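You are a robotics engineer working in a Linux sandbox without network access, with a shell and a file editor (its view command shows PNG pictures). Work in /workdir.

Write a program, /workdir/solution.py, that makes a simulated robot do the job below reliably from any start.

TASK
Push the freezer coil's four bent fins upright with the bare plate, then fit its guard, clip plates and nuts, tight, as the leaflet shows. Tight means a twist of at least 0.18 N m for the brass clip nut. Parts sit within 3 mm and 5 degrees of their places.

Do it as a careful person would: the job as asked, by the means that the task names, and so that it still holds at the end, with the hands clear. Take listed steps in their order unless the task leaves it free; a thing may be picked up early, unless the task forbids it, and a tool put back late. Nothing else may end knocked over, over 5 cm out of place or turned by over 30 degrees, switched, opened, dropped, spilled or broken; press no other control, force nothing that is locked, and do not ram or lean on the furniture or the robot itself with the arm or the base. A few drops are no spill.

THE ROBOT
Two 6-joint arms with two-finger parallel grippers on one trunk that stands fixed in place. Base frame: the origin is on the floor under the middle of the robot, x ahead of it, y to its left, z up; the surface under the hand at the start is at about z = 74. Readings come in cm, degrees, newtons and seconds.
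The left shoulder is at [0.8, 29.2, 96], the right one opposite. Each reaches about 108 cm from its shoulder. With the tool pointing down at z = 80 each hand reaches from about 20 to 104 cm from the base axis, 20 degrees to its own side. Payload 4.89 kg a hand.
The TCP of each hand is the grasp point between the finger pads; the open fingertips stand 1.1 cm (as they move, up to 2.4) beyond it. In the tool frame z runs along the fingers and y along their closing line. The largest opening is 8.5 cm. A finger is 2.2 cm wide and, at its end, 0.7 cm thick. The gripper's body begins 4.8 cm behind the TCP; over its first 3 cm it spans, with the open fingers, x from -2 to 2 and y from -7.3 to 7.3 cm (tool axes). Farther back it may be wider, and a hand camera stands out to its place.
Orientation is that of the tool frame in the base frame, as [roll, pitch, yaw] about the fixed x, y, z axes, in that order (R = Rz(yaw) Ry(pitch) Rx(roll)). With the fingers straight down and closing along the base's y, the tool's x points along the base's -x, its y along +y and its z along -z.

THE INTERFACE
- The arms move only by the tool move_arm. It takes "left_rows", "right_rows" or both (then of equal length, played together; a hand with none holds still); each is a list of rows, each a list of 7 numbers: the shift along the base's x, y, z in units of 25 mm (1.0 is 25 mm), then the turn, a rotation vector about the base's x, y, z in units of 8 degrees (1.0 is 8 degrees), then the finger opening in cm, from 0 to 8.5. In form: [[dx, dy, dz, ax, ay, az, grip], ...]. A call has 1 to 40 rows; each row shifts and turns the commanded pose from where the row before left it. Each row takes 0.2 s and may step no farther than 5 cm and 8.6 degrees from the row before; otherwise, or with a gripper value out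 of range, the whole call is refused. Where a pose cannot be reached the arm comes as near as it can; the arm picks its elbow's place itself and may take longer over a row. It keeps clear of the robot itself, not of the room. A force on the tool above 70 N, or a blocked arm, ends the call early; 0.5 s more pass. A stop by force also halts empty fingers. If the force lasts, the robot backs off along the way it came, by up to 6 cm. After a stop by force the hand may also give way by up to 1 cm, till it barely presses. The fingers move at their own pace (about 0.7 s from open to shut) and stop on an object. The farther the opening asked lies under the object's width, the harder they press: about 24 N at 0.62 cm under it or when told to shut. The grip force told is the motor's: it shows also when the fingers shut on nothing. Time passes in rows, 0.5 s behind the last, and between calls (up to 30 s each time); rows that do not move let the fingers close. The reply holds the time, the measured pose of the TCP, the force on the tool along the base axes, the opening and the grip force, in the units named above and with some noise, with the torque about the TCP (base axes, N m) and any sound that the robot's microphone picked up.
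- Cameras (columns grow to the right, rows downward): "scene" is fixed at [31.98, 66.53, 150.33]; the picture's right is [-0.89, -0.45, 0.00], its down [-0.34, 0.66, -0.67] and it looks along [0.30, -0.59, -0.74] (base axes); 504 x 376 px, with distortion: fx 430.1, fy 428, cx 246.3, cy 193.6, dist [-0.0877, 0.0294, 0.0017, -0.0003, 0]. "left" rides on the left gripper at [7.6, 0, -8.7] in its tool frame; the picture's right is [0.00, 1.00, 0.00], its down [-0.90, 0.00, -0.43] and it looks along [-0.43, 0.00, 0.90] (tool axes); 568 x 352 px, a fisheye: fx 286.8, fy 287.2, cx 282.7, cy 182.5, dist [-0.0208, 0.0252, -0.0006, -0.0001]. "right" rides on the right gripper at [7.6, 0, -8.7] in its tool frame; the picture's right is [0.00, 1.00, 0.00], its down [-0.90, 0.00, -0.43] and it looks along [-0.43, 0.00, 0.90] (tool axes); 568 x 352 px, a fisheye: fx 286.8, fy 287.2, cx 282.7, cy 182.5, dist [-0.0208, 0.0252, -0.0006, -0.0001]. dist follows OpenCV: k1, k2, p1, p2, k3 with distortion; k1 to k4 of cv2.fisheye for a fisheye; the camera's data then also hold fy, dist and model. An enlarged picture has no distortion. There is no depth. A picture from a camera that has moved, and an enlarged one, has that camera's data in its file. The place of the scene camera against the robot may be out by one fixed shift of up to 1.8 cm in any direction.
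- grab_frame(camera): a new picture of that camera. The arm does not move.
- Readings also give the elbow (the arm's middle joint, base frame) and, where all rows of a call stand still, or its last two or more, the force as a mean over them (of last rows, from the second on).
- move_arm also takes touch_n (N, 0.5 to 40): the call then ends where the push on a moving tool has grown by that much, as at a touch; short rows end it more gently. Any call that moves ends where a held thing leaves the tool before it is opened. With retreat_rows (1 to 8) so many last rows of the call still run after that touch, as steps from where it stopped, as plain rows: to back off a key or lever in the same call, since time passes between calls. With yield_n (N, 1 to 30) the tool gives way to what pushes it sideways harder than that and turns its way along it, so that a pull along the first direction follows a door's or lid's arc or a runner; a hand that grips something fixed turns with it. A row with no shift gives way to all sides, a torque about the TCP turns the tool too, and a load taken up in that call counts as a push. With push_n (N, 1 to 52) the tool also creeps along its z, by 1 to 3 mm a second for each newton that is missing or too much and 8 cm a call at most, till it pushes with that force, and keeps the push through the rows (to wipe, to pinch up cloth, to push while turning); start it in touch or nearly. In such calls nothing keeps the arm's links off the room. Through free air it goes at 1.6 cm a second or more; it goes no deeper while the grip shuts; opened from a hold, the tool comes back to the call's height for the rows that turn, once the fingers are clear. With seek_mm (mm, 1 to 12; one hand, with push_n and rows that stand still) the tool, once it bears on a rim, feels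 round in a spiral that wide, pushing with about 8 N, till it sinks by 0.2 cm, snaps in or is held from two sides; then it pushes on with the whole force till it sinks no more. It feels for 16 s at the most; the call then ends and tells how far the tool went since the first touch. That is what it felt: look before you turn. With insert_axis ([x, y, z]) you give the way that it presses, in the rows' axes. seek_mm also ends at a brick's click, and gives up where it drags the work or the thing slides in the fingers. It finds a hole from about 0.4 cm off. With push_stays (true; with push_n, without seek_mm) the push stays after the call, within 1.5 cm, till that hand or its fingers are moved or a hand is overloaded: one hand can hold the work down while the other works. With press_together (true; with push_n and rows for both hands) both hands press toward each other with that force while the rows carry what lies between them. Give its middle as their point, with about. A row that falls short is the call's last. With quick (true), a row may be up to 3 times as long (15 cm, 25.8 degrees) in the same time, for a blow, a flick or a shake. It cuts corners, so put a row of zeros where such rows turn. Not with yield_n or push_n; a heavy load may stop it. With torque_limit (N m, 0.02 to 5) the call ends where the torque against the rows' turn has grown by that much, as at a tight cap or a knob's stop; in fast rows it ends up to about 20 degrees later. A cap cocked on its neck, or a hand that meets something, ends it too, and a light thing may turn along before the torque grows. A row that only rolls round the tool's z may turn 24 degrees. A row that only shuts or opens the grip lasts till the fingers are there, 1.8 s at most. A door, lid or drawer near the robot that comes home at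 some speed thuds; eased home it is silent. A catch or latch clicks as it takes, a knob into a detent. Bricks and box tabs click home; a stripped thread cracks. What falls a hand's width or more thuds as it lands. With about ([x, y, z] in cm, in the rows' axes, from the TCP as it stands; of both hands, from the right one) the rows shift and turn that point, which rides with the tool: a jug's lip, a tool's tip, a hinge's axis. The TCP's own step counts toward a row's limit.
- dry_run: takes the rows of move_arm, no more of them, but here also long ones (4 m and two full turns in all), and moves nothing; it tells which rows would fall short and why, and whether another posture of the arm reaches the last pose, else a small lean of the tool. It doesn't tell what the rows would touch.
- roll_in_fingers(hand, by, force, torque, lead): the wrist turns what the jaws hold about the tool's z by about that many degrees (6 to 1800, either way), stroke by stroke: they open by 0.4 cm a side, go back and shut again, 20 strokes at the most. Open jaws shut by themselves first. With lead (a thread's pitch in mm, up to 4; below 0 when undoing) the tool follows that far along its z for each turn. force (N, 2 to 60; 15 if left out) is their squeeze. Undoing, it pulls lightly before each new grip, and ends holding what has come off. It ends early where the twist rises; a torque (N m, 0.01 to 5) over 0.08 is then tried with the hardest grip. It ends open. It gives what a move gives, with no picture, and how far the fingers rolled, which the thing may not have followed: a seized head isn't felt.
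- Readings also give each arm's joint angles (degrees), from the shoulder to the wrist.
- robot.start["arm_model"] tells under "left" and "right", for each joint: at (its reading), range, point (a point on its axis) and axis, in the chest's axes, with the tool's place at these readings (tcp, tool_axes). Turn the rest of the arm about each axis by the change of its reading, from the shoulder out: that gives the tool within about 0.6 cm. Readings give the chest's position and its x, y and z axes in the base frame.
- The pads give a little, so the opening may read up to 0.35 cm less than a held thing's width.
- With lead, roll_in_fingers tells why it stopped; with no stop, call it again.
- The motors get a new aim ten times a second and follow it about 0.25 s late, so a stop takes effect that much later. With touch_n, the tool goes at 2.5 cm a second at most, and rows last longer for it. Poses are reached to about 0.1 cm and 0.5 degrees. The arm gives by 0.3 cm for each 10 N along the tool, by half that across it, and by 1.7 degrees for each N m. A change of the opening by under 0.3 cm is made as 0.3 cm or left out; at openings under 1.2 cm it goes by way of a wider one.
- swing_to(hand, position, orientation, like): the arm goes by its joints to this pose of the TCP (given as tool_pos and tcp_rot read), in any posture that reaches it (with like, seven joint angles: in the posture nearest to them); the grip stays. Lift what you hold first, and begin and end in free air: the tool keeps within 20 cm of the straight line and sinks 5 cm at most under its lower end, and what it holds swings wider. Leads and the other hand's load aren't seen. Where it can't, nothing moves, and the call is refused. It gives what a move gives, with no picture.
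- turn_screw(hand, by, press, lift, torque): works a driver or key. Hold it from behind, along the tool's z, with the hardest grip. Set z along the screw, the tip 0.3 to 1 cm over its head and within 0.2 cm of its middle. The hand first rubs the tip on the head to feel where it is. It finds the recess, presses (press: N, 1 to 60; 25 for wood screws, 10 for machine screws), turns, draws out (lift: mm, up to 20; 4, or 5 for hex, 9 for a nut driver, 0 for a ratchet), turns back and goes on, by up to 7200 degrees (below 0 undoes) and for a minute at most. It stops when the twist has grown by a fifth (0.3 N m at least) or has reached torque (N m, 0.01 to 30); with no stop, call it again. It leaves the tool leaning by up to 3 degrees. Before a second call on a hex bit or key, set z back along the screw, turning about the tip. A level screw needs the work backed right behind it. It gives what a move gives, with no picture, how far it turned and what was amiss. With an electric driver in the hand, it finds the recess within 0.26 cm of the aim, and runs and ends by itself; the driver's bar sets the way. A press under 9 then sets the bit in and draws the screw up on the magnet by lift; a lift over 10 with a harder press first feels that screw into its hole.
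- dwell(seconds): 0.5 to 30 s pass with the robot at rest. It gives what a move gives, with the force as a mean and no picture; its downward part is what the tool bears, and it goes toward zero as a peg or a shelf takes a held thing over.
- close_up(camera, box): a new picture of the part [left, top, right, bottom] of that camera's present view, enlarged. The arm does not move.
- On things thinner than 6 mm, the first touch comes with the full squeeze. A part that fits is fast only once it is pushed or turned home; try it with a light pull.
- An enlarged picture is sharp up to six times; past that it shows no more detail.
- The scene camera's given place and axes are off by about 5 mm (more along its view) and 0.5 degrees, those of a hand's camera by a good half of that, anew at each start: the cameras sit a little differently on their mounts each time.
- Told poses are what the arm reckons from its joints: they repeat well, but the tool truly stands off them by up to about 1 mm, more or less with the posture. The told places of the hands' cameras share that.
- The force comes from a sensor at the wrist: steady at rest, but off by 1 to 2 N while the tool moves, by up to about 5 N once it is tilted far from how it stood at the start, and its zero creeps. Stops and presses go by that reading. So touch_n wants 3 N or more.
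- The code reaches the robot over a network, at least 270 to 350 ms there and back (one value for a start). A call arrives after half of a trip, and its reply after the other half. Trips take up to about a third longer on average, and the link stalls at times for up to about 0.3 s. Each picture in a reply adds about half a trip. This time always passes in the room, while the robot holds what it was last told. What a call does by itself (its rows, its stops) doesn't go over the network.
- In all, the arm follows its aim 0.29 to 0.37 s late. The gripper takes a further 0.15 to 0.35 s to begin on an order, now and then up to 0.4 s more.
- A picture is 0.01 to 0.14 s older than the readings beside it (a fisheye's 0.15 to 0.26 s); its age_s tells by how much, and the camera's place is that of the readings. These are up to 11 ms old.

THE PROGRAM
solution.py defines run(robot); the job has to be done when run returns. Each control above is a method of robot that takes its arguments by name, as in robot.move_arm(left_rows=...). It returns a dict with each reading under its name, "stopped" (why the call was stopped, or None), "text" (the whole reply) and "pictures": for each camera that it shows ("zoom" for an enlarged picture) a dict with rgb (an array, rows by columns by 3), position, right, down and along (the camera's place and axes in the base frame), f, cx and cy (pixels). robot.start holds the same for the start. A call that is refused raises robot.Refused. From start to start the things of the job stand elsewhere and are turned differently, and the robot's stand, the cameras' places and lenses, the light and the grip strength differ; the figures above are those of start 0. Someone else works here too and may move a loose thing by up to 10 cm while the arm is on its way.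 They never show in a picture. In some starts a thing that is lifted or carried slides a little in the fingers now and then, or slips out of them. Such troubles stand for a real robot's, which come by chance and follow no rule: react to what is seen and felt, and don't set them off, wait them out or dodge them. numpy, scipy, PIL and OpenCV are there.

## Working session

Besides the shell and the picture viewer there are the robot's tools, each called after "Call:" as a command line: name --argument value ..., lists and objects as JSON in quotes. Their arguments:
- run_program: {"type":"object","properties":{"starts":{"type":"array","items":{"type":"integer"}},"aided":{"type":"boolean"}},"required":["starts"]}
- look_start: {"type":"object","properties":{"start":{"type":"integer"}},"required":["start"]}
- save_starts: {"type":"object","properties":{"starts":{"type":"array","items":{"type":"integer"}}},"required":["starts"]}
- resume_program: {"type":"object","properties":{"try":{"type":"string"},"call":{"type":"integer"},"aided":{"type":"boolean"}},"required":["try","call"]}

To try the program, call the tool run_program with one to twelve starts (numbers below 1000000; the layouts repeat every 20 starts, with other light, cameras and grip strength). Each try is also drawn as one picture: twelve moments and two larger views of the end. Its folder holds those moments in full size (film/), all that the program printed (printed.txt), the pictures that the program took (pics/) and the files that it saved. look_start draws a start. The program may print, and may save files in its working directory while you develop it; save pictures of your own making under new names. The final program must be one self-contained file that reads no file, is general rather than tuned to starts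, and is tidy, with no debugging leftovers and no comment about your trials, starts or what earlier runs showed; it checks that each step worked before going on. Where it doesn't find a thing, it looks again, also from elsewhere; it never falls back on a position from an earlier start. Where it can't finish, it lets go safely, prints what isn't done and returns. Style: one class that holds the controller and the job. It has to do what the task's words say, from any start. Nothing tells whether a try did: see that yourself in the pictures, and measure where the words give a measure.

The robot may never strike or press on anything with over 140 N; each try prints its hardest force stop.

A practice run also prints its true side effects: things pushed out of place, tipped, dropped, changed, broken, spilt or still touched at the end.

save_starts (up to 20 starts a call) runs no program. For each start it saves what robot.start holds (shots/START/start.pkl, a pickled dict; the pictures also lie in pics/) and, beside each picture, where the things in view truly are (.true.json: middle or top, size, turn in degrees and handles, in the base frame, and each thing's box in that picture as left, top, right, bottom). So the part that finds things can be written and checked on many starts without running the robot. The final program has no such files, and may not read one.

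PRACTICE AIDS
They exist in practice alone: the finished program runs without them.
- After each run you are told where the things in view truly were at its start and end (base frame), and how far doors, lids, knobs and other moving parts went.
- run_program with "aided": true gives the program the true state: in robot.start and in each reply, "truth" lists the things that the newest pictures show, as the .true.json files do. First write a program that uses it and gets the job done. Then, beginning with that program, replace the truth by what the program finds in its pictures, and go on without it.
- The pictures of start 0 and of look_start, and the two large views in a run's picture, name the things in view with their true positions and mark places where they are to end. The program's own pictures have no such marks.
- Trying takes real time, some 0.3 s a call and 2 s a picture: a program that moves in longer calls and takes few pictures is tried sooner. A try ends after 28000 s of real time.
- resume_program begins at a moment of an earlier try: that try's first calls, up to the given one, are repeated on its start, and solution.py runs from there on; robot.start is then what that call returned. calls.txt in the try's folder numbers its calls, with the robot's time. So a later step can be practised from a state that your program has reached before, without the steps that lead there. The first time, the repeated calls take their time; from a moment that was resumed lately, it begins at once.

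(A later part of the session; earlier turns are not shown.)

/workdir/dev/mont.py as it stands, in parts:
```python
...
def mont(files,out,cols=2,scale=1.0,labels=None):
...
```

Call:
run_program --starts '[200,201,202,204,208,209,210,211,212,213,216,218]'

```text
start 200: the program ran to its end; ended at 1345 s after 444 calls; force stops 0; side effects: none; picture: runs/027_start200/film.png
truly, at the start (base frame, cm): wire guard middle [72.1, 32.7, 76.2], turned -97.0 degrees; padded clip plate middle [65.1, -24.5, 78.0], turned -9.0 degrees; padded clip plate middle [63.7, -33.3, 78.0], turned -9.0 degrees; brass clip nut middle [74.4, -32.6, 74.8], turned -55.0 degrees; brass clip nut middle [49.6, -12.2, 75.7], turned -172.0 degrees; first bent freezer fin middle [61.9, 2.6, 80.7], turned to 22.0 degrees (shut 0.0, open 33.0); standing bare plate middle [49.4, -30.7, 82.1], turned 81.0 degrees; third bent freezer fin middle [62.1, -3.9, 80.7], turned to 22.0 degrees (shut 0.0, open 33.0); second bent freezer fin middle [70.0, -2.1, 80.7], turned to 22.0 degrees (shut 0.0, open 33.0); freezer coil middle [65.6, -2.7, 78.9], turned -99.0 degrees; fourth bent freezer fin middle [68.2, -8.6, 80.7], turned to 22.0 degrees (shut 0.0, open 33.0); green kit board middle [63.1, -2.4, 76.2], turned -99.0 degrees; folded work shirt middle [56.8, -59.5, 76.9], turned -98.0 degrees; folded work shirt middle [58.6, -59.2, 74.9], turned -100.0 degrees; freezer coil leaflet middle [92.5, 0.3, 87.3], turned -96.0 degrees
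truly, at the end (base frame, cm): wire guard middle [65.5, -2.7, 83.2], turned 81.0 degrees; padded clip plate middle [64.3, 10.0, 82.2], turned -9.0 degrees; padded clip plate middle [60.5, -14.5, 82.2], turned -9.0 degrees; brass clip nut middle [57.6, -14.1, 82.9], turned 169.0 degrees; brass clip nut middle [61.5, 10.4, 82.9], turned 153.0 degrees; standing bare plate middle [49.4, -30.8, 82.1], turned 81.0 degrees; folded work shirt middle [56.8, -59.5, 76.9], turned -98.0 degrees; folded work shirt middle [58.6, -59.2, 74.9], turned -100.0 degrees
truly, parts that move: first bent freezer fin turns from 0 (shut) to 33 (open) degrees: 22 at the start, -0.6 to 22 on the way, -0.6 at the end; third bent freezer fin turns from 0 (shut) to 33 (open) degrees: 22 at the start, 0 to 22 on the way, -0 at the end; second bent freezer fin turns from 0 (shut) to 33 (open) degrees: 22 at the start, -1 to 22 on the way, -1 at the end; fourth bent freezer fin turns from 0 (shut) to 33 (open) degrees: 22 at the start, 0 to 22 on the way, 0 at the end
The job is done.

start 201: the program ran to its end; ended at 1244 s after 398 calls; force stops 0; side effects: none; picture: runs/027_start201/film.png
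truly, at the start (base frame, cm): wire guard middle [65.0, 36.2, 76.2], turned -155.0 degrees; padded clip plate middle [75.4, -18.7, 78.0], turned 10.0 degrees; padded clip plate middle [76.9, -27.6, 78.0], turned 10.0 degrees; brass clip nut middle [83.5, -31.1, 75.7], turned 137.0 degrees; brass clip nut middle [58.0, -26.4, 75.7], turned 5.0 degrees; standing bare plate middle [62.6, -29.8, 82.1], turned 100.0 degrees; first bent freezer fin middle [63.5, 5.8, 80.7], turned to 22.0 degrees (shut 0.0, open 33.0); second bent freezer fin middle [72.7, 4.0, 80.7], turned to 22.0 degrees (shut 0.0, open 33.0); third bent freezer fin middle [65.8, -0.3, 80.7], turned to 22.0 degrees (shut 0.0, open 33.0); freezer coil middle [68.7, 2.0, 78.9], turned -80.0 degrees; fourth bent freezer fin middle [73.1, -2.6, 80.7], turned to 22.0 degrees (shut 0.0, open 33.0); folded work shirt middle [79.0, -54.5, 76.9], turned -79.0 degrees; green kit board middle [66.2, 1.5, 76.2], turned -80.0 degrees; folded work shirt middle [80.6, -53.7, 74.9], turned -81.0 degrees; freezer coil leaflet middle [96.9, 4.2, 87.3], turned -77.0 degrees
truly, at the end (base frame, cm): wire guard middle [68.7, 1.9, 83.2], turned 100.0 degrees; padded clip plate middle [63.3, 13.5, 82.2], turned 10.0 degrees; padded clip plate middle [67.7, -10.9, 82.2], turned 10.0 degrees; brass clip nut middle [64.8, -11.4, 82.9], turned 129.0 degrees; brass clip nut middle [60.5, 13.0, 82.9], turned -2.0 degrees; standing bare plate middle [62.6, -29.7, 82.1], turned 100.0 degrees
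truly, parts that move: first bent freezer fin turns from 0 (shut) to 33 (open) degrees: 22 at the start, -0 to 22 on the way, -0 at the end; second bent freezer fin turns from 0 (shut) to 33 (open) degrees: 22 at the start, -0.2 to 22 on the way, -0.2 at the end; third bent freezer fin turns from 0 (shut) to 33 (open) degrees: 22 at the start, 0 to 22 on the way, 0 at the end; fourth bent freezer fin turns from 0 (shut) to 33 (open) degrees: 22 at the start, 0.1 to 22 on the way, 0.1 at the end
The job is done.

start 202: the program ran to its end; ended at 1482 s after 430 calls; force stops 0; side effects: none; picture: runs/027_start202/film.png
truly, at the start (base frame, cm): wire guard middle [68.2, 34.1, 76.2], turned -139.0 degrees; padded clip plate middle [70.1, -21.6, 78.0], turned -4.0 degrees; padded clip plate middle [69.5, -30.6, 78.0], turned -4.0 degrees; brass clip nut middle [51.2, -15.5, 75.7], turned 126.0 degrees; brass clip nut middle [59.4, -25.3, 75.7], turned 160.0 degrees; first bent freezer fin middle [64.7, 5.0, 80.7], turned to 22.0 degrees (shut 0.0, open 33.0); third bent freezer fin middle [65.4, -1.4, 80.7], turned to 22.0 degrees (shut 0.0, open 33.0); second bent freezer fin middle [73.1, 1.0, 80.7], turned to 22.0 degrees (shut 0.0, open 33.0); standing bare plate middle [55.0, -29.2, 82.1], turned 86.0 degrees; freezer coil middle [68.8, 0.0, 78.9], turned -94.0 degrees; fourth bent freezer fin middle [71.9, -5.5, 80.7], turned to 22.0 degrees (shut 0.0, open 33.0); green kit board middle [66.3, 0.2, 76.2], turned -94.0 degrees; freezer coil leaflet middle [93.7, 9.3, 87.3], turned -95.0 degrees; folded work shirt middle [64.8, -57.2, 76.9], turned -93.0 degrees; folded work shirt middle [66.5, -56.9, 74.9], turned -96.0 degrees
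truly, at the end (base frame, cm): wire guard middle [68.7, 0.1, 83.2], turned 86.0 degrees; padded clip plate middle [66.4, 12.6, 82.2], turned -4.0 degrees; padded clip plate middle [64.6, -12.2, 82.2], turned -4.0 degrees; brass clip nut middle [63.6, 12.8, 82.9], turned 85.0 degrees; brass clip nut middle [61.7, -11.9, 82.9], turned 48.0 degrees; standing bare plate middle [54.9, -29.2, 82.1], turned 86.0 degrees; folded work shirt middle [64.8, -57.2, 76.9], turned -93.0 degrees; folded work shirt middle [66.5, -56.9, 74.9], turned -96.0 degrees
truly, parts that move: first bent freezer fin turns from 0 (shut) to 33 (open) degrees: 22 at the start, 0.1 to 22 on the way, 0.1 at the end; third bent freezer fin turns from 0 (shut) to 33 (open) degrees: 22 at the start, -1.1 to 22 on the way, -1.1 at the end; second bent freezer fin turns from 0 (shut) to 33 (open) degrees: 22 at the start, 0.2 to 22 on the way, 0.2 at the end; fourth bent freezer fin turns from 0 (shut) to 33 (open) degrees: 22 at the start, -1.2 to 22 on the way, -1.2 at the end
The job is done.

start 204: the program ran to its end; ended at 1206 s after 501 calls; force stops 0; side effects: none; picture: runs/027_start204/film.png
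truly, at the start (base frame, cm): wire guard middle [48.1, 23.8, 76.2], turned -1.0 degrees; padded clip plate middle [53.0, -24.3, 78.0], turned -1.0 degrees; padded clip plate middle [52.9, -33.3, 78.0], turned -1.0 degrees; brass clip nut middle [58.2, -37.3, 75.7], turned -171.0 degrees; brass clip nut middle [35.2, -15.9, 75.7], turned -40.0 degrees; second bent freezer fin middle [54.5, -1.5, 80.7], turned to 22.0 degrees (shut 0.0, open 33.0); first bent freezer fin middle [45.9, 1.9, 80.7], turned to 22.0 degrees (shut 0.0, open 33.0); fourth bent freezer fin middle [53.8, -8.2, 80.7], turned to 22.0 degrees (shut 0.0, open 33.0); third bent freezer fin middle [47.0, -4.5, 80.7], turned to 22.0 degrees (shut 0.0, open 33.0); freezer coil middle [50.3, -2.8, 78.9], turned -91.0 degrees; freezer coil leaflet middle [75.8, 1.7, 87.3], turned -89.0 degrees; standing bare plate middle [38.4, -32.8, 82.1], turned 89.0 degrees; green kit board middle [47.8, -2.8, 76.2], turned -91.0 degrees; folded work shirt middle [49.9, -60.2, 76.9], turned -89.0 degrees; folded work shirt middle [51.6, -59.7, 74.9], turned -92.0 degrees
truly, at the end (base frame, cm): wire guard middle [50.3, -2.7, 83.2], turned -91.0 degrees; padded clip plate middle [47.3, 9.6, 82.2], turned -1.0 degrees; padded clip plate middle [46.9, -15.2, 82.2], turned 0.0 degrees; brass clip nut middle [58.2, -37.3, 75.7], turned -171.0 degrees; brass clip nut middle [35.2, -11.8, 75.7], turned 48.0 degrees; standing bare plate middle [38.4, -32.8, 82.1], turned 89.0 degrees; folded work shirt middle [49.9, -60.2, 76.9], turned -89.0 degrees; folded work shirt middle [51.6, -59.7, 74.9], turned -92.0 degrees; short return bend middle [64.0, 50.7, 76.7], turned -91.0 degrees; short return bend middle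 [64.1, 58.3, 76.7], turned -91.0 degrees; short return bend middle [69.5, 50.7, 76.7], turned -91.0 degrees
truly, parts that move: second bent freezer fin turns from 0 (shut) to 33 (open) degrees: 22 at the start, 0.1 to 22 on the way, 0.1 at the end; first bent freezer fin turns from 0 (shut) to 33 (open) degrees: 22 at the start, -0.1 to 22 on the way, -0.1 at the end; fourth bent freezer fin turns from 0 (shut) to 33 (open) degrees: 22 at the start, -0.6 to 22 on the way, -0.6 at the end; third bent freezer fin turns from 0 (shut) to 33 (open) degrees: 22 at the start, -0.7 to 22 on the way, -0.7 at the end
Mishap: a part slipped out of the fingers.
Mishap: the fingers met something on their way to the nut.
Mishap: the fingers met something on their way to the nut.
Mishap: the fingers met something on their way to the nut.
Mishap: the fingers met something on their way to the nut.
Mishap: the fingers met something on their way to the nut.
Mishap: the fingers met something on their way to the nut.
Mishap: the right hand did not arrive (out of reach).
Mishap: the right hand did not arrive (out of reach).
Not done: tightening the left nut; tightening the right nut.

start 208: the program ran to its end; ended at 1360 s after 409 calls; force stops 0; side effects: none; picture: runs/027_start208/film.png
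truly, at the start (base frame, cm): wire guard middle [80.6, 28.1, 76.2], turned -13.0 degrees; padded clip plate middle [74.9, -20.0, 78.0], turned -13.0 degrees; padded clip plate middle [72.8, -28.7, 78.0], turned -13.0 degrees; brass clip nut middle [70.0, -32.6, 75.7], turned -153.0 degrees; brass clip nut middle [58.5, -8.8, 75.7], turned 50.0 degrees; first bent freezer fin middle [73.7, 7.2, 80.7], turned to 22.0 degrees (shut 0.0, open 33.0); standing bare plate middle [58.8, -25.1, 82.1], turned 77.0 degrees; third bent freezer fin middle [73.4, 0.8, 80.7], turned to 22.0 degrees (shut 0.0, open 33.0); freezer coil middle [76.9, 1.7, 78.9], turned -103.0 degrees; second bent freezer fin middle [81.4, 2.0, 80.7], turned to 22.0 degrees (shut 0.0, open 33.0); fourth bent freezer fin middle [79.2, -4.3, 80.7], turned to 22.0 degrees (shut 0.0, open 33.0); green kit board middle [74.5, 2.2, 76.2], turned -103.0 degrees; folded work shirt middle [64.0, -54.3, 76.9], turned -102.0 degrees; folded work shirt middle [65.8, -54.2, 74.9], turned -105.0 degrees
truly, at the end (base frame, cm): wire guard middle [76.9, 1.7, 83.2], turned -103.0 degrees; padded clip plate middle [76.7, 14.5, 82.2], turned -14.0 degrees; padded clip plate middle [71.0, -9.6, 82.2], turned -13.0 degrees; brass clip nut middle [68.1, -8.9, 82.9], turned 166.0 degrees; brass clip nut middle [73.9, 15.2, 82.9], turned 3.0 degrees; standing bare plate middle [58.7, -25.1, 82.1], turned 77.0 degrees; folded work shirt middle [64.0, -54.3, 76.9], turned -102.0 degrees; folded work shirt middle [65.8, -54.2, 74.9], turned -105.0 degrees
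truly, parts that move: first bent freezer fin turns from 0 (shut) to 33 (open) degrees: 22 at the start, 0 to 22 on the way, 0 at the end; third bent freezer fin turns from 0 (shut) to 33 (open) degrees: 22 at the start, 0.1 to 22 on the way, 0.1 at the end; second bent freezer fin turns from 0 (shut) to 33 (open) degrees: 22 at the start, -0.6 to 22 on the way, -0.6 at the end; fourth bent freezer fin turns from 0 (shut) to 33 (open) degrees: 22 at the start, -0.7 to 22 on the way, -0.7 at the end
The job is done.

start 209: the program ran to its end; ended at 1302 s after 518 calls; force stops 0; side effects: none; picture: runs/027_start209/film.png
truly, at the start (base frame, cm): wire guard middle [61.0, 30.6, 76.2], turned 88.0 degrees; padded clip plate middle [63.1, -24.6, 78.0], turned -6.0 degrees; padded clip plate middle [62.1, -33.6, 78.0], turned -6.0 degrees; brass clip nut middle [45.5, -3.8, 75.7], turned 101.0 degrees; brass clip nut middle [48.6, 1.4, 75.7], turned 7.0 degrees; standing bare plate middle [47.8, -31.7, 82.1], turned 84.0 degrees; fourth bent freezer fin middle [65.4, -8.6, 80.7], turned to 22.0 degrees (shut 0.0, open 33.0); third bent freezer fin middle [59.0, -4.3, 80.7], turned to 22.0 degrees (shut 0.0, open 33.0); freezer coil middle [62.4, -2.9, 78.9], turned -96.0 degrees; second bent freezer fin middle [66.8, -2.1, 80.7], turned to 22.0 degrees (shut 0.0, open 33.0); first bent freezer fin middle [58.5, 2.2, 80.7], turned to 22.0 degrees (shut 0.0, open 33.0); green kit board middle [60.0, -2.7, 76.2], turned -96.0 degrees; short return bend middle [81.1, 49.0, 76.7], turned -96.0 degrees; freezer coil leaflet middle [90.4, 2.4, 87.3], turned -106.0 degrees; short return bend middle [86.6, 48.5, 76.7], turned -96.0 degrees
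truly, at the end (base frame, cm): wire guard middle [62.5, -2.9, 83.2], turned -96.0 degrees; padded clip plate middle [63.7, -28.2, 75.2], turned -9.0 degrees; padded clip plate middle [60.7, 9.8, 82.2], turned -6.0 degrees; brass clip nut middle [45.6, -3.8, 75.7], turned 101.0 degrees; brass clip nut middle [48.6, 1.4, 75.7], turned 7.0 degrees; standing bare plate middle [47.8, -31.7, 82.1], turned 84.0 degrees; folded work shirt middle [56.6, -60.1, 76.9], turned -95.0 degrees; folded work shirt middle [58.4, -59.7, 74.9], turned -98.0 degrees
truly, parts that move: fourth bent freezer fin turns from 0 (shut) to 33 (open) degrees: 22 at the start, 0.1 to 22 on the way, 0.1 at the end; third bent freezer fin turns from 0 (shut) to 33 (open) degrees: 22 at the start, 0 to 22 on the way, -0 at the end; second bent freezer fin turns from 0 (shut) to 33 (open) degrees: 22 at the start, -0.8 to 22 on the way, -0.8 at the end; first bent freezer fin turns from 0 (shut) to 33 (open) degrees: 22 at the start, -1.2 to 22 on the way, -1.2 at the end
Mishap: a part slipped out of the fingers.
Mishap: a part slipped out of the fingers.
Mishap: the fingers met something on their way to the clip plate.
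Mishap: the fingers met something on their way to the clip plate.
Mishap: the fingers met something on their way to the clip plate.
Mishap: the fingers met something on their way to the clip plate.
Mishap: the fingers met something on their way to the clip plate.
Mishap: the fingers met something on their way to the clip plate.
Mishap: the fingers met something on their way to the clip plate.
Mishap: the fingers met something on their way to the clip plate.
Mishap: the fingers met something on their way to the clip plate.
Not done: fitting the right clip plate; tightening the left nut; tightening the right nut.

start 210: the program ran to its end; ended at 1319 s after 408 calls; force stops 0; side effects: none; picture: runs/027_start210/film.png
truly, at the start (base frame, cm): wire guard middle [46.1, 46.3, 76.2], turned 115.0 degrees; padded clip plate middle [49.8, -11.3, 78.0], turned -3.0 degrees; padded clip plate middle [49.4, -20.2, 78.0], turned -3.0 degrees; brass clip nut middle [33.0, 4.3, 75.7], turned -74.0 degrees; brass clip nut middle [50.4, -15.2, 75.7], turned -94.0 degrees; first bent freezer fin middle [43.6, 15.3, 80.7], turned to 22.0 degrees (shut 0.0, open 33.0); second bent freezer fin middle [52.2, 11.5, 80.7], turned to 22.0 degrees (shut 0.0, open 33.0); blue work shirt middle [89.2, -32.8, 77.5], its own corners (two of the hem, then the upper outer ends) [[92.9, -19.1, 74.2], [90.7, -41.2, 74.1], [95.6, -34.0, 74.2], [88.9, -24.0, 77.9]], the middle of its top edge [94.3, -29.6, 76.6], 15% lying open; freezer coil leaflet middle [74.1, 12.3, 87.3], turned -88.0 degrees; third bent freezer fin middle [44.5, 8.8, 80.7], turned to 22.0 degrees (shut 0.0, open 33.0); freezer coil middle [47.9, 10.4, 78.9], turned -93.0 degrees; standing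 bare plate middle [34.9, -19.2, 82.1], turned 87.0 degrees; fourth bent freezer fin middle [51.1, 4.9, 80.7], turned to 22.0 degrees (shut 0.0, open 33.0); folded work shirt middle [45.4, -47.0, 76.9], turned -92.0 degrees; folded work shirt middle [47.2, -46.6, 74.9], turned -94.0 degrees; short return bend middle [63.4, 63.4, 76.7], turned -93.0 degrees
truly, at the end (base frame, cm): wire guard middle [47.8, 10.4, 83.2], turned -93.0 degrees; padded clip plate middle [45.2, 22.9, 82.2], turned -3.0 degrees; padded clip plate middle [44.0, -1.9, 82.2], turned -3.0 degrees; brass clip nut middle [42.3, 23.0, 82.9], turned -143.0 degrees; brass clip nut middle [41.1, -1.8, 82.9], turned -172.0 degrees; standing bare plate middle [34.9, -19.2, 82.1], turned 87.0 degrees; folded work shirt middle [45.4, -47.0, 76.9], turned -92.0 degrees; folded work shirt middle [47.2, -46.6, 74.9], turned -94.0 degrees; short return bend middle [63.4, 63.4, 76.7], turned -93.0 degrees; short return bend middle [63.8, 71.0, 76.7], turned -93.0 degrees; short return bend middle [68.9, 63.1, 76.7], turned -93.0 degrees
truly, parts that move: first bent freezer fin turns from 0 (shut) to 33 (open) degrees: 22 at the start, 0.5 to 22 on the way, 0.5 at the end; second bent freezer fin turns from 0 (shut) to 33 (open) degrees: 22 at the start, -0.2 to 22 on the way, -0.2 at the end; third bent freezer fin turns from 0 (shut) to 33 (open) degrees: 22 at the start, -0.2 to 22 on the way, -0.2 at the end; fourth bent freezer fin turns from 0 (shut) to 33 (open) degrees: 22 at the start, -0.3 to 22 on the way, -0.3 at the end
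Mishap: a part slipped out of the fingers.
The job is done.

start 211: the program ran to its end; ended at 1360 s after 545 calls; force stops 0; side effects: none; picture: runs/027_start211/film.png
truly, at the start (base frame, cm): wire guard middle [51.3, 26.4, 76.2], turned -9.0 degrees; padded clip plate middle [49.5, -21.9, 78.0], turned -9.0 degrees; padded clip plate middle [48.1, -30.8, 78.0], turned -9.0 degrees; brass clip nut middle [48.1, -35.5, 75.7], turned 117.0 degrees; brass clip nut middle [33.3, 3.0, 75.7], turned -36.0 degrees; first bent freezer fin middle [46.1, 5.1, 80.7], turned to 22.0 degrees (shut 0.0, open 33.0); standing bare plate middle [33.8, -28.3, 82.1], turned 81.0 degrees; second bent freezer fin middle [54.2, 0.4, 80.7], turned to 22.0 degrees (shut 0.0, open 33.0); third bent freezer fin middle [46.3, -1.4, 80.7], turned to 22.0 degrees (shut 0.0, open 33.0); freezer coil middle [49.8, -0.2, 78.9], turned -99.0 degrees; fourth bent freezer fin middle [52.5, -6.0, 80.7], turned to 22.0 degrees (shut 0.0, open 33.0); green kit board middle [47.3, 0.1, 76.2], turned -99.0 degrees; freezer coil leaflet middle [77.6, -1.1, 87.3], turned -101.0 degrees; folded work shirt middle [41.4, -57.0, 76.9], turned -98.0 degrees; folded work shirt middle [43.2, -56.8, 74.9], turned -100.0 degrees
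truly, at the end (base frame, cm): wire guard middle [50.5, -0.1, 83.2], turned -102.0 degrees; padded clip plate middle [50.0, 12.6, 82.2], turned -12.0 degrees; padded clip plate middle [44.9, -11.6, 82.2], turned -11.0 degrees; brass clip nut middle [48.1, -35.5, 75.7], turned 117.0 degrees; brass clip nut middle [35.1, -0.5, 75.7], turned -32.0 degrees; folded work shirt middle [41.4, -57.0, 76.9], turned -98.0 degrees; standing bare plate middle [33.9, -28.3, 82.1], turned 81.0 degrees; folded work shirt middle [43.2, -56.8, 74.9], turned -100.0 degrees
truly, parts that move: first bent freezer fin turns from 0 (shut) to 33 (open) degrees: 22 at the start, -0.9 to 22 on the way, -0.9 at the end; second bent freezer fin turns from 0 (shut) to 33 (open) degrees: 22 at the start, -0.8 to 22 on the way, -0.8 at the end; third bent freezer fin turns from 0 (shut) to 33 (open) degrees: 22 at the start, 0.1 to 22 on the way, 0.1 at the end; fourth bent freezer fin turns from 0 (shut) to 33 (open) degrees: 22 at the start, 0.3 to 22 on the way, 0.3 at the end
Mishap: a part slipped out of the fingers.
Mishap: the fingers met something on their way to the nut.
Mishap: the fingers met something on their way to the nut.
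Mishap: the fingers met something on their way to the nut.
Mishap: the fingers met something on their way to the nut.
Mishap: the fingers met something on their way to the nut.
Mishap: the fingers met something on their way to the nut.
Mishap: the fingers met something on their way to the nut.
Mishap: the fingers met something on their way to the nut.
Not done: straightening the fins and putting the bare plate back; fitting the guard; tightening the left nut; tightening the right nut.

start 212: the program ran to its end; ended at 1276 s after 382 calls; force stops 0; side effects: none; picture: runs/027_start212/film.png
truly, at the start (base frame, cm): wire guard middle [71.7, 30.2, 76.2], turned 176.0 degrees; padded clip plate middle [66.4, -20.8, 78.0], turned -14.0 degrees; padded clip plate middle [64.3, -29.5, 78.0], turned -14.0 degrees; brass clip nut middle [72.2, -26.4, 75.7], turned -129.0 degrees; brass clip nut middle [63.5, -24.5, 75.7], turned -113.0 degrees; standing bare plate middle [50.3, -25.8, 82.1], turned 76.0 degrees; first bent freezer fin middle [65.4, 6.4, 80.7], turned to 22.0 degrees (shut 0.0, open 33.0); third bent freezer fin middle [65.1, -0.1, 80.7], turned to 22.0 degrees (shut 0.0, open 33.0); second bent freezer fin middle [73.1, 1.1, 80.7], turned to 22.0 degrees (shut 0.0, open 33.0); folded work shirt middle [55.3, -55.0, 76.9], turned -102.0 degrees; freezer coil middle [68.6, 0.8, 78.9], turned -104.0 degrees; fourth bent freezer fin middle [70.8, -5.2, 80.7], turned to 22.0 degrees (shut 0.0, open 33.0); folded work shirt middle [57.1, -55.0, 74.9], turned -105.0 degrees; green kit board middle [66.2, 1.4, 76.2], turned -104.0 degrees
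truly, at the end (base frame, cm): wire guard middle [68.6, 0.8, 83.2], turned 76.0 degrees; padded clip plate middle [68.5, 13.5, 82.2], turned -14.0 degrees; padded clip plate middle [62.6, -10.5, 82.2], turned -13.0 degrees; brass clip nut middle [59.7, -9.8, 82.9], turned -105.0 degrees; brass clip nut middle [65.6, 14.3, 82.9], turned -164.0 degrees; standing bare plate middle [50.2, -25.8, 82.1], turned 76.0 degrees; folded work shirt middle [55.3, -55.0, 76.9], turned -102.0 degrees; folded work shirt middle [57.1, -55.0, 74.9], turned -105.0 degrees
truly, parts that move: first bent freezer fin turns from 0 (shut) to 33 (open) degrees: 22 at the start, 0.1 to 22 on the way, 0.1 at the end; third bent freezer fin turns from 0 (shut) to 33 (open) degrees: 22 at the start, -0.4 to 22 on the way, -0.4 at the end; second bent freezer fin turns from 0 (shut) to 33 (open) degrees: 22 at the start, -0.1 to 22 on the way, -0.1 at the end; fourth bent freezer fin turns from 0 (shut) to 33 (open) degrees: 22 at the start, -1 to 22 on the way, -1 at the end
The job is done.

start 213: the program ran to its end; ended at 1183 s after 385 calls; force stops 0; side effects: none; picture: runs/027_start213/film.png
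truly, at the start (base frame, cm): wire guard middle [49.2, 17.7, 76.2], turned -8.0 degrees; padded clip plate middle [48.1, -30.7, 78.0], turned -8.0 degrees; padded clip plate middle [46.8, -39.6, 78.0], turned -8.0 degrees; brass clip nut middle [54.9, -35.4, 75.7], turned 87.0 degrees; brass clip nut middle [43.8, -44.2, 75.7], turned -8.0 degrees; first bent freezer fin middle [44.3, -3.7, 80.7], turned to 22.0 degrees (shut 0.0, open 33.0); second bent freezer fin middle [52.4, -8.3, 80.7], turned to 22.0 degrees (shut 0.0, open 33.0); third bent freezer fin middle [44.6, -10.2, 80.7], turned to 22.0 degrees (shut 0.0, open 33.0); standing bare plate middle [32.5, -37.3, 82.1], turned 82.0 degrees; fourth bent freezer fin middle [50.8, -14.7, 80.7], turned to 22.0 degrees (shut 0.0, open 33.0); freezer coil middle [48.1, -9.0, 78.9], turned -98.0 degrees; folded work shirt middle [40.5, -65.9, 76.9], turned -97.0 degrees; folded work shirt middle [42.3, -65.6, 74.9], turned -99.0 degrees; green kit board middle [45.6, -8.6, 76.2], turned -98.0 degrees; freezer coil leaflet middle [73.8, -15.9, 87.3], turned -92.0 degrees; blue work shirt middle [85.4, -55.7, 77.5], its own corners (two of the hem, then the upper outer ends) [[90.3, -42.4, 74.2], [86.1, -64.2, 74.1], [91.7, -57.4, 74.2], [85.8, -46.9, 77.9]], the middle of its top edge [90.7, -53.0, 76.6], 15% lying open
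truly, at the end (base frame, cm): wire guard middle [48.0, -9.0, 83.2], turned -98.0 degrees; padded clip plate middle [46.7, 3.8, 82.2], turned -8.0 degrees; padded clip plate middle [43.2, -20.9, 82.2], turned -8.0 degrees; brass clip nut middle [43.7, 4.2, 82.9], turned 102.0 degrees; brass clip nut middle [40.2, -20.4, 82.9], turned -16.0 degrees; folded work shirt middle [40.5, -65.9, 76.9], turned -97.0 degrees; standing bare plate middle [32.5, -37.3, 82.1], turned 82.0 degrees; folded work shirt middle [42.3, -65.6, 74.9], turned -99.0 degrees; short return bend middle [68.3, 42.4, 76.7], turned -98.0 degrees
truly, parts that move: first bent freezer fin turns from 0 (shut) to 33 (open) degrees: 22 at the start, 0 to 22 on the way, -0 at the end; second bent freezer fin turns from 0 (shut) to 33 (open) degrees: 22 at the start, 0.1 to 22 on the way, 0.1 at the end; third bent freezer fin turns from 0 (shut) to 33 (open) degrees: 22 at the start, -0.5 to 22 on the way, -0.5 at the end; fourth bent freezer fin turns from 0 (shut) to 33 (open) degrees: 22 at the start, 0 to 22 on the way, 0 at the end
The job is done.

start 216: the program ran to its end; ended at 1616 s after 445 calls; force stops 0; side effects: none; picture: runs/027_start216/film.png
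truly, at the start (base frame, cm): wire guard middle [43.1, 31.6, 76.2], turned -75.0 degrees; padded clip plate middle [51.4, -25.3, 78.0], turned 2.0 degrees; padded clip plate middle [51.7, -34.3, 78.0], turned 2.0 degrees; brass clip nut middle [58.0, -39.0, 75.7], turned 5.0 degrees; brass clip nut middle [33.8, -17.3, 75.7], turned -126.0 degrees; second bent freezer fin middle [51.9, -2.4, 80.7], turned to 22.0 degrees (shut 0.0, open 33.0); fourth bent freezer fin middle [51.4, -9.1, 80.7], turned to 22.0 degrees (shut 0.0, open 33.0); first bent freezer fin middle [43.0, 0.6, 80.7], turned to 22.0 degrees (shut 0.0, open 33.0); third bent freezer fin middle [44.5, -5.7, 80.7], turned to 22.0 degrees (shut 0.0, open 33.0); standing bare plate middle [37.2, -34.5, 82.1], turned 92.0 degrees; freezer coil middle [47.6, -3.9, 78.9], turned -88.0 degrees; freezer coil leaflet middle [75.7, -1.1, 87.3], turned -98.0 degrees; green kit board middle [45.2, -4.0, 76.2], turned -88.0 degrees; folded work shirt middle [50.0, -61.3, 76.9], turned -87.0 degrees; folded work shirt middle [51.7, -60.7, 74.9], turned -89.0 degrees
truly, at the end (base frame, cm): wire guard middle [47.6, -3.9, 83.2], turned -88.0 degrees; padded clip plate middle [44.0, 8.3, 82.2], turned 2.0 degrees; padded clip plate middle [45.0, -16.5, 82.2], turned 2.0 degrees; brass clip nut middle [41.9, -16.5, 82.9], turned 4.0 degrees; brass clip nut middle [41.1, 8.2, 82.9], turned -145.0 degrees; standing bare plate middle [37.1, -34.4, 82.1], turned 92.0 degrees; folded work shirt middle [50.0, -61.3, 76.9], turned -87.0 degrees; folded work shirt middle [51.7, -60.7, 74.9], turned -89.0 degrees; short return bend middle [58.7, 50.2, 76.7], turned -88.0 degrees; short return bend middle [58.5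, 57.8, 76.7], turned -88.0 degrees; short return bend middle [64.2, 50.4, 76.7], turned -88.0 degrees; short return bend middle [64.0, 58.0, 76.7], turned -88.0 degrees; tall crossover bend middle [69.6, 54.4, 77.6], turned -88.0 degrees
truly, parts that move: second bent freezer fin turns from 0 (shut) to 33 (open) degrees: 22 at the start, 0 to 22 on the way, 0 at the end; fourth bent freezer fin turns from 0 (shut) to 33 (open) degrees: 22 at the start, -0.7 to 22 on the way, -0.7 at the end; first bent freezer fin turns from 0 (shut) to 33 (open) degrees: 22 at the start, 0.1 to 22 on the way, 0.1 at the end; third bent freezer fin turns from 0 (shut) to 33 (open) degrees: 22 at the start, -0.6 to 22 on the way, -0.6 at the end
The job is done.

start 218: the program ran to its end; ended at 1273 s after 395 calls; force stops 0; side effects: none; picture: runs/027_start218/film.png
truly, at the start (base frame, cm): wire guard middle [39.5, 42.0, 76.2], turned -169.0 degrees; padded clip plate middle [54.3, -10.8, 78.0], turned 8.0 degrees; padded clip plate middle [55.6, -19.7, 78.0], turned 8.0 degrees; brass clip nut middle [55.6, -26.3, 75.2], turned 172.0 degrees; brass clip nut middle [46.7, -24.9, 75.7], turned 15.0 degrees; second bent freezer fin middle [52.2, 11.9, 80.7], turned to 22.0 degrees (shut 0.0, open 33.0); fourth bent freezer fin middle [52.5, 5.3, 80.7], turned to 22.0 degrees (shut 0.0, open 33.0); third bent freezer fin middle [45.2, 7.9, 80.7], turned to 22.0 degrees (shut 0.0, open 33.0); first bent freezer fin middle [43.1, 14.0, 80.7], turned to 22.0 degrees (shut 0.0, open 33.0); freezer coil middle [48.2, 10.0, 78.9], turned -82.0 degrees; freezer coil leaflet middle [73.9, 13.3, 87.3], turned -75.0 degrees; standing bare plate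 middle [41.2, -21.5, 82.1], turned 98.0 degrees; green kit board middle [45.7, 9.7, 76.2], turned -82.0 degrees; folded work shirt middle [56.8, -46.7, 76.9], turned -80.0 degrees; folded work shirt middle [58.5, -46.0, 74.9], turned -83.0 degrees
truly, at the end (base frame, cm): wire guard middle [48.2, 10.0, 83.2], turned 99.0 degrees; padded clip plate middle [43.2, 21.7, 82.2], turned 9.0 degrees; padded clip plate middle [46.9, -2.8, 82.2], turned 8.0 degrees; brass clip nut middle [44.0, -3.2, 82.9], turned -123.0 degrees; brass clip nut middle [40.3, 21.3, 82.9], turned -106.0 degrees; standing bare plate middle [41.2, -21.5, 82.1], turned 98.0 degrees; short return bend middle [53.3, 65.0, 76.7], turned -82.0 degrees; folded work shirt middle [56.8, -46.7, 76.9], turned -80.0 degrees; short return bend middle [52.2, 72.6, 76.7], turned -82.0 degrees; short return bend middle [58.7, 65.8, 76.7], turned -82.0 degrees; folded work shirt middle [58.5, -46.0, 74.9], turned -83.0 degrees; short return bend middle [57.6, 73.4, 76.7], turned -82.0 degrees; tall crossover bend middle [63.6, 70.4, 77.6], turned -82.0 degrees
truly, parts that move: second bent freezer fin turns from 0 (shut) to 33 (open) degrees: 22 at the start, 0.2 to 22 on the way, 0.2 at the end; fourth bent freezer fin turns from 0 (shut) to 33 (open) degrees: 22 at the start, -0.1 to 22 on the way, -0.1 at the end; third bent freezer fin turns from 0 (shut) to 33 (open) degrees: 22 at the start, -0.2 to 22 on the way, -0.2 at the end; first bent freezer fin turns from 0 (shut) to 33 (open) degrees: 22 at the start, 0.1 to 22 on the way, 0.1 at the end
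The job is done.
```

```bash
cd /workdir; for s in 204 211 209 210; do echo == $s; ls runs/027_start$s; ls runs/027_start$s/pics | wc -l; ls runs/027_start$s/pics | grep -v json | tail -5;  done; sed -n 280,320p runs/027_start204/calls.txt
```

```text
== 204
calls.txt
film
film.png
pics
printed.txt
solution.py
260
541_zoom.png
545_zoom.png
550_zoom.png
555_zoom.png
557_zoom.png
== 211
calls.txt
film
film.png
pics
printed.txt
solution.py
304
584_zoom.png
589_zoom.png
594_zoom.png
599_zoom.png
601_zoom.png
== 209
calls.txt
film
film.png
pics
printed.txt
solution.py
266
553_zoom.png
560_zoom.png
564_zoom.png
569_zoom.png
574_zoom.png
== 210
calls.txt
film
film.png
pics
printed.txt
solution.py
198
450_zoom.png
455_zoom.png
457_zoom.png
460_zoom.png
462_zoom.png
280 674.5 s move_arm
281 674.9 s close_up
282 678.4 s move_arm
283 678.7 s close_up
284 684.4 s move_arm
285 686.5 s move_arm
286 690.7 s move_arm
287 693.0 s move_arm
288 695.4 s move_arm
289 697.1 s move_arm
290 699.2 s move_arm
291 701.6 s move_arm
292 704.3 s move_arm
293 706.1 s move_arm
294 708.7 s move_arm
295 709.0 s close_up
296 711.5 s move_arm
297 713.9 s move_arm
298 716.4 s move_arm
299 716.7 s close_up
300 719.1 s move_arm
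301 722.4 s move_arm
302 722.7 s close_up
303 725.4 s move_arm
304 727.4 s move_arm
305 727.7 s close_up
306 731.4 s move_arm
307 731.7 s close_up
308 737.5 s move_arm
309 741.0 s move_arm
310 741.3 s close_up
311 744.9 s move_arm
312 745.2 s close_up
313 750.1 s move_arm
314 752.6 s move_arm
315 755.5 s move_arm
316 758.3 s move_arm
317 761.3 s move_arm
318 767.2 s move_arm
319 767.5 s close_up
320 770.1 s move_arm
```

```bash
cd /workdir; cat dev/mont.py; cat > dev/pm.py <<'E'
import sys,glob,os; sys.path.insert(0,'/workdir/dev')
from mont import mont
from PIL import Image
import numpy as np
d,a,b=sys.argv[1],int(sys.argv[2]),int(sys.argv[3]); cols=int(sys.argv[4]); sc=float(sys.argv[5]); out=sys.argv[6] if len(sys.argv)>6 else '/tmp/a.png'
fs=[f for f in sorted(glob.glob(f'/workdir/runs/{d}/pics/*.png')) if a<=int(os.path.basename(f).split('_')[0])<=b]
mont([np.array(Image.open(f).convert('RGB').resize((360,280))) for f in fs],out,cols,sc,[os.path.basename(f)[:-4] for f in fs])
E
python3 dev/pm.py 027_start204 325 400 5 0.75 /tmp/a.png; python3 dev/pm.py 027_start211 325 400 5 0.75 /tmp/b.png
```

```text
import sys
from PIL import Image, ImageDraw
def mont(files,out,cols=2,scale=1.0,labels=None):
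    ims=[Image.open(f).convert('RGB') if isinstance(f,str) else Image.fromarray(f) for f in files]
    ims=[i.resize((int(i.width*scale),int(i.height*scale)),Image.LANCZOS) if scale!=1 else i for i in ims]
    w=max(i.width for i in ims);h=max(i.height for i in ims)
    rows=(len(ims)+cols-1)//cols
    M=Image.new('RGB',(w*cols,h*rows))
    for k,i in enumerate(ims):
        M.paste(i,((k%cols)*w,(k//cols)*h))
        t=labels[k] if labels else (files[k][-28:] if isinstance(files[k],str) else str(k))
        ImageDraw.Draw(M).text(((k%cols)*w+3,(k//cols)*h+3),t,fill=(255,0,255))
    M.save(out)
if __name__=='__main__':
    mont(sys.argv[4:],sys.argv[1],int(sys.argv[2]),float(sys.argv[3]))
```

View /tmp/a.png

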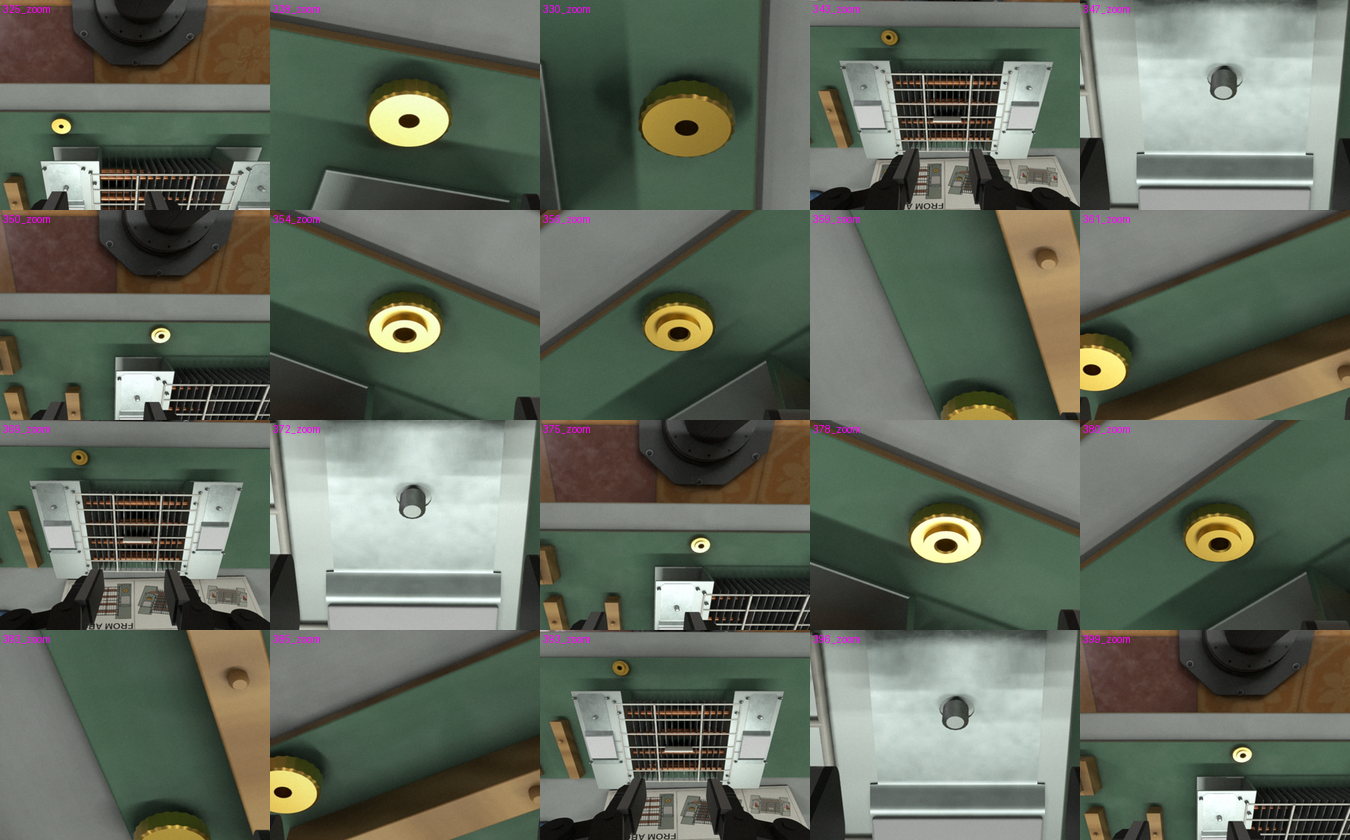

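View /tmp/b.png

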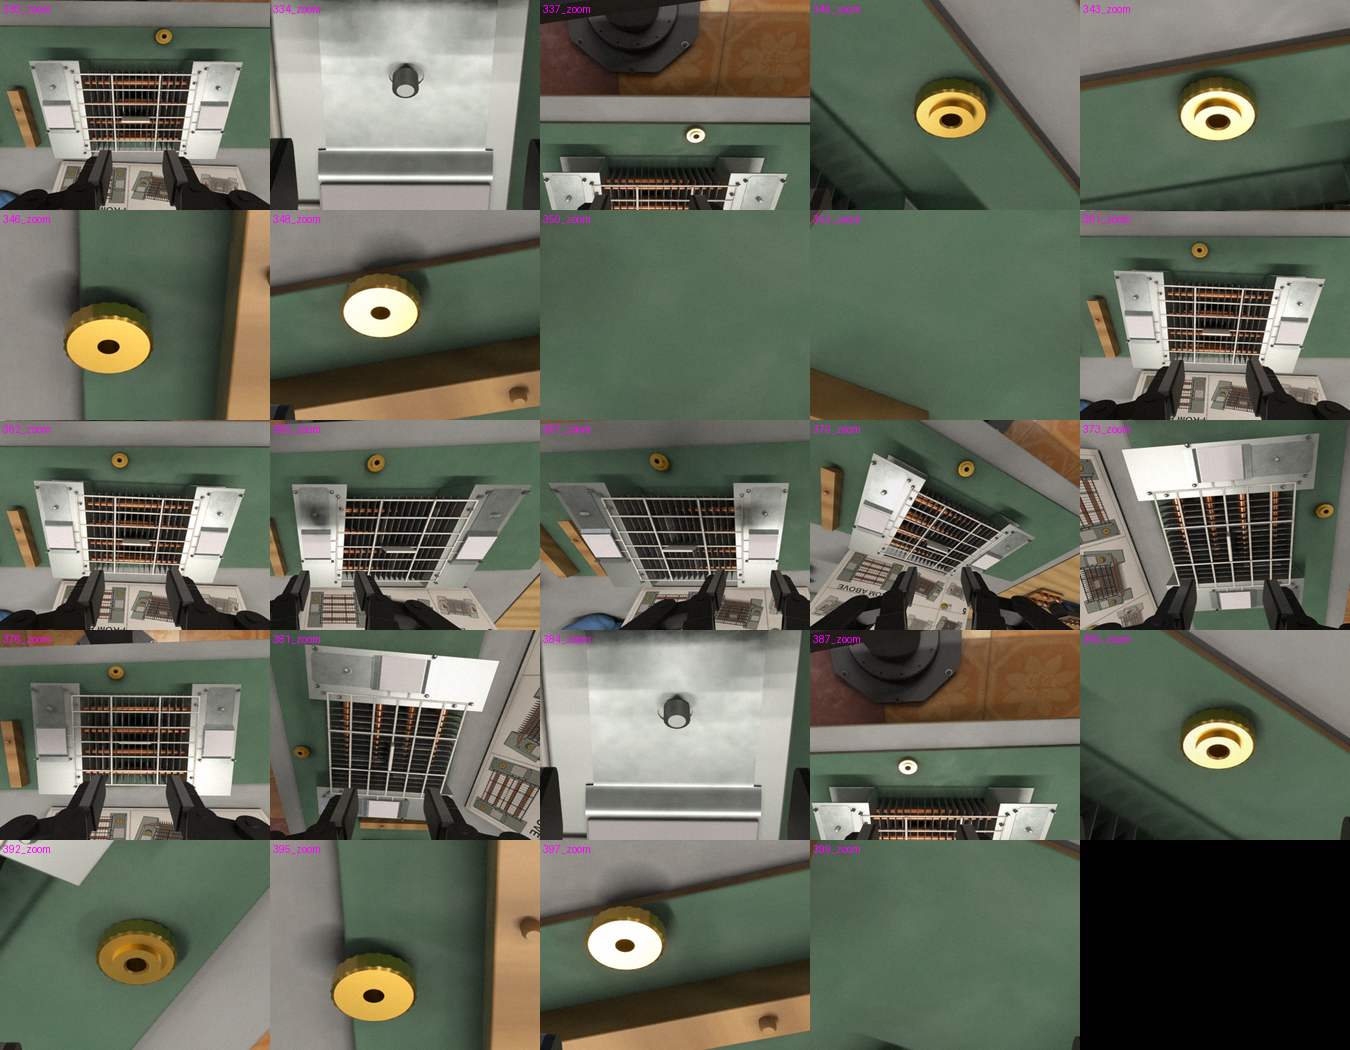

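```bash
cd /workdir; python3 dev/pm.py 027_start209 236 372 7 0.55 /tmp/a.png
```

```text
(no output)
```

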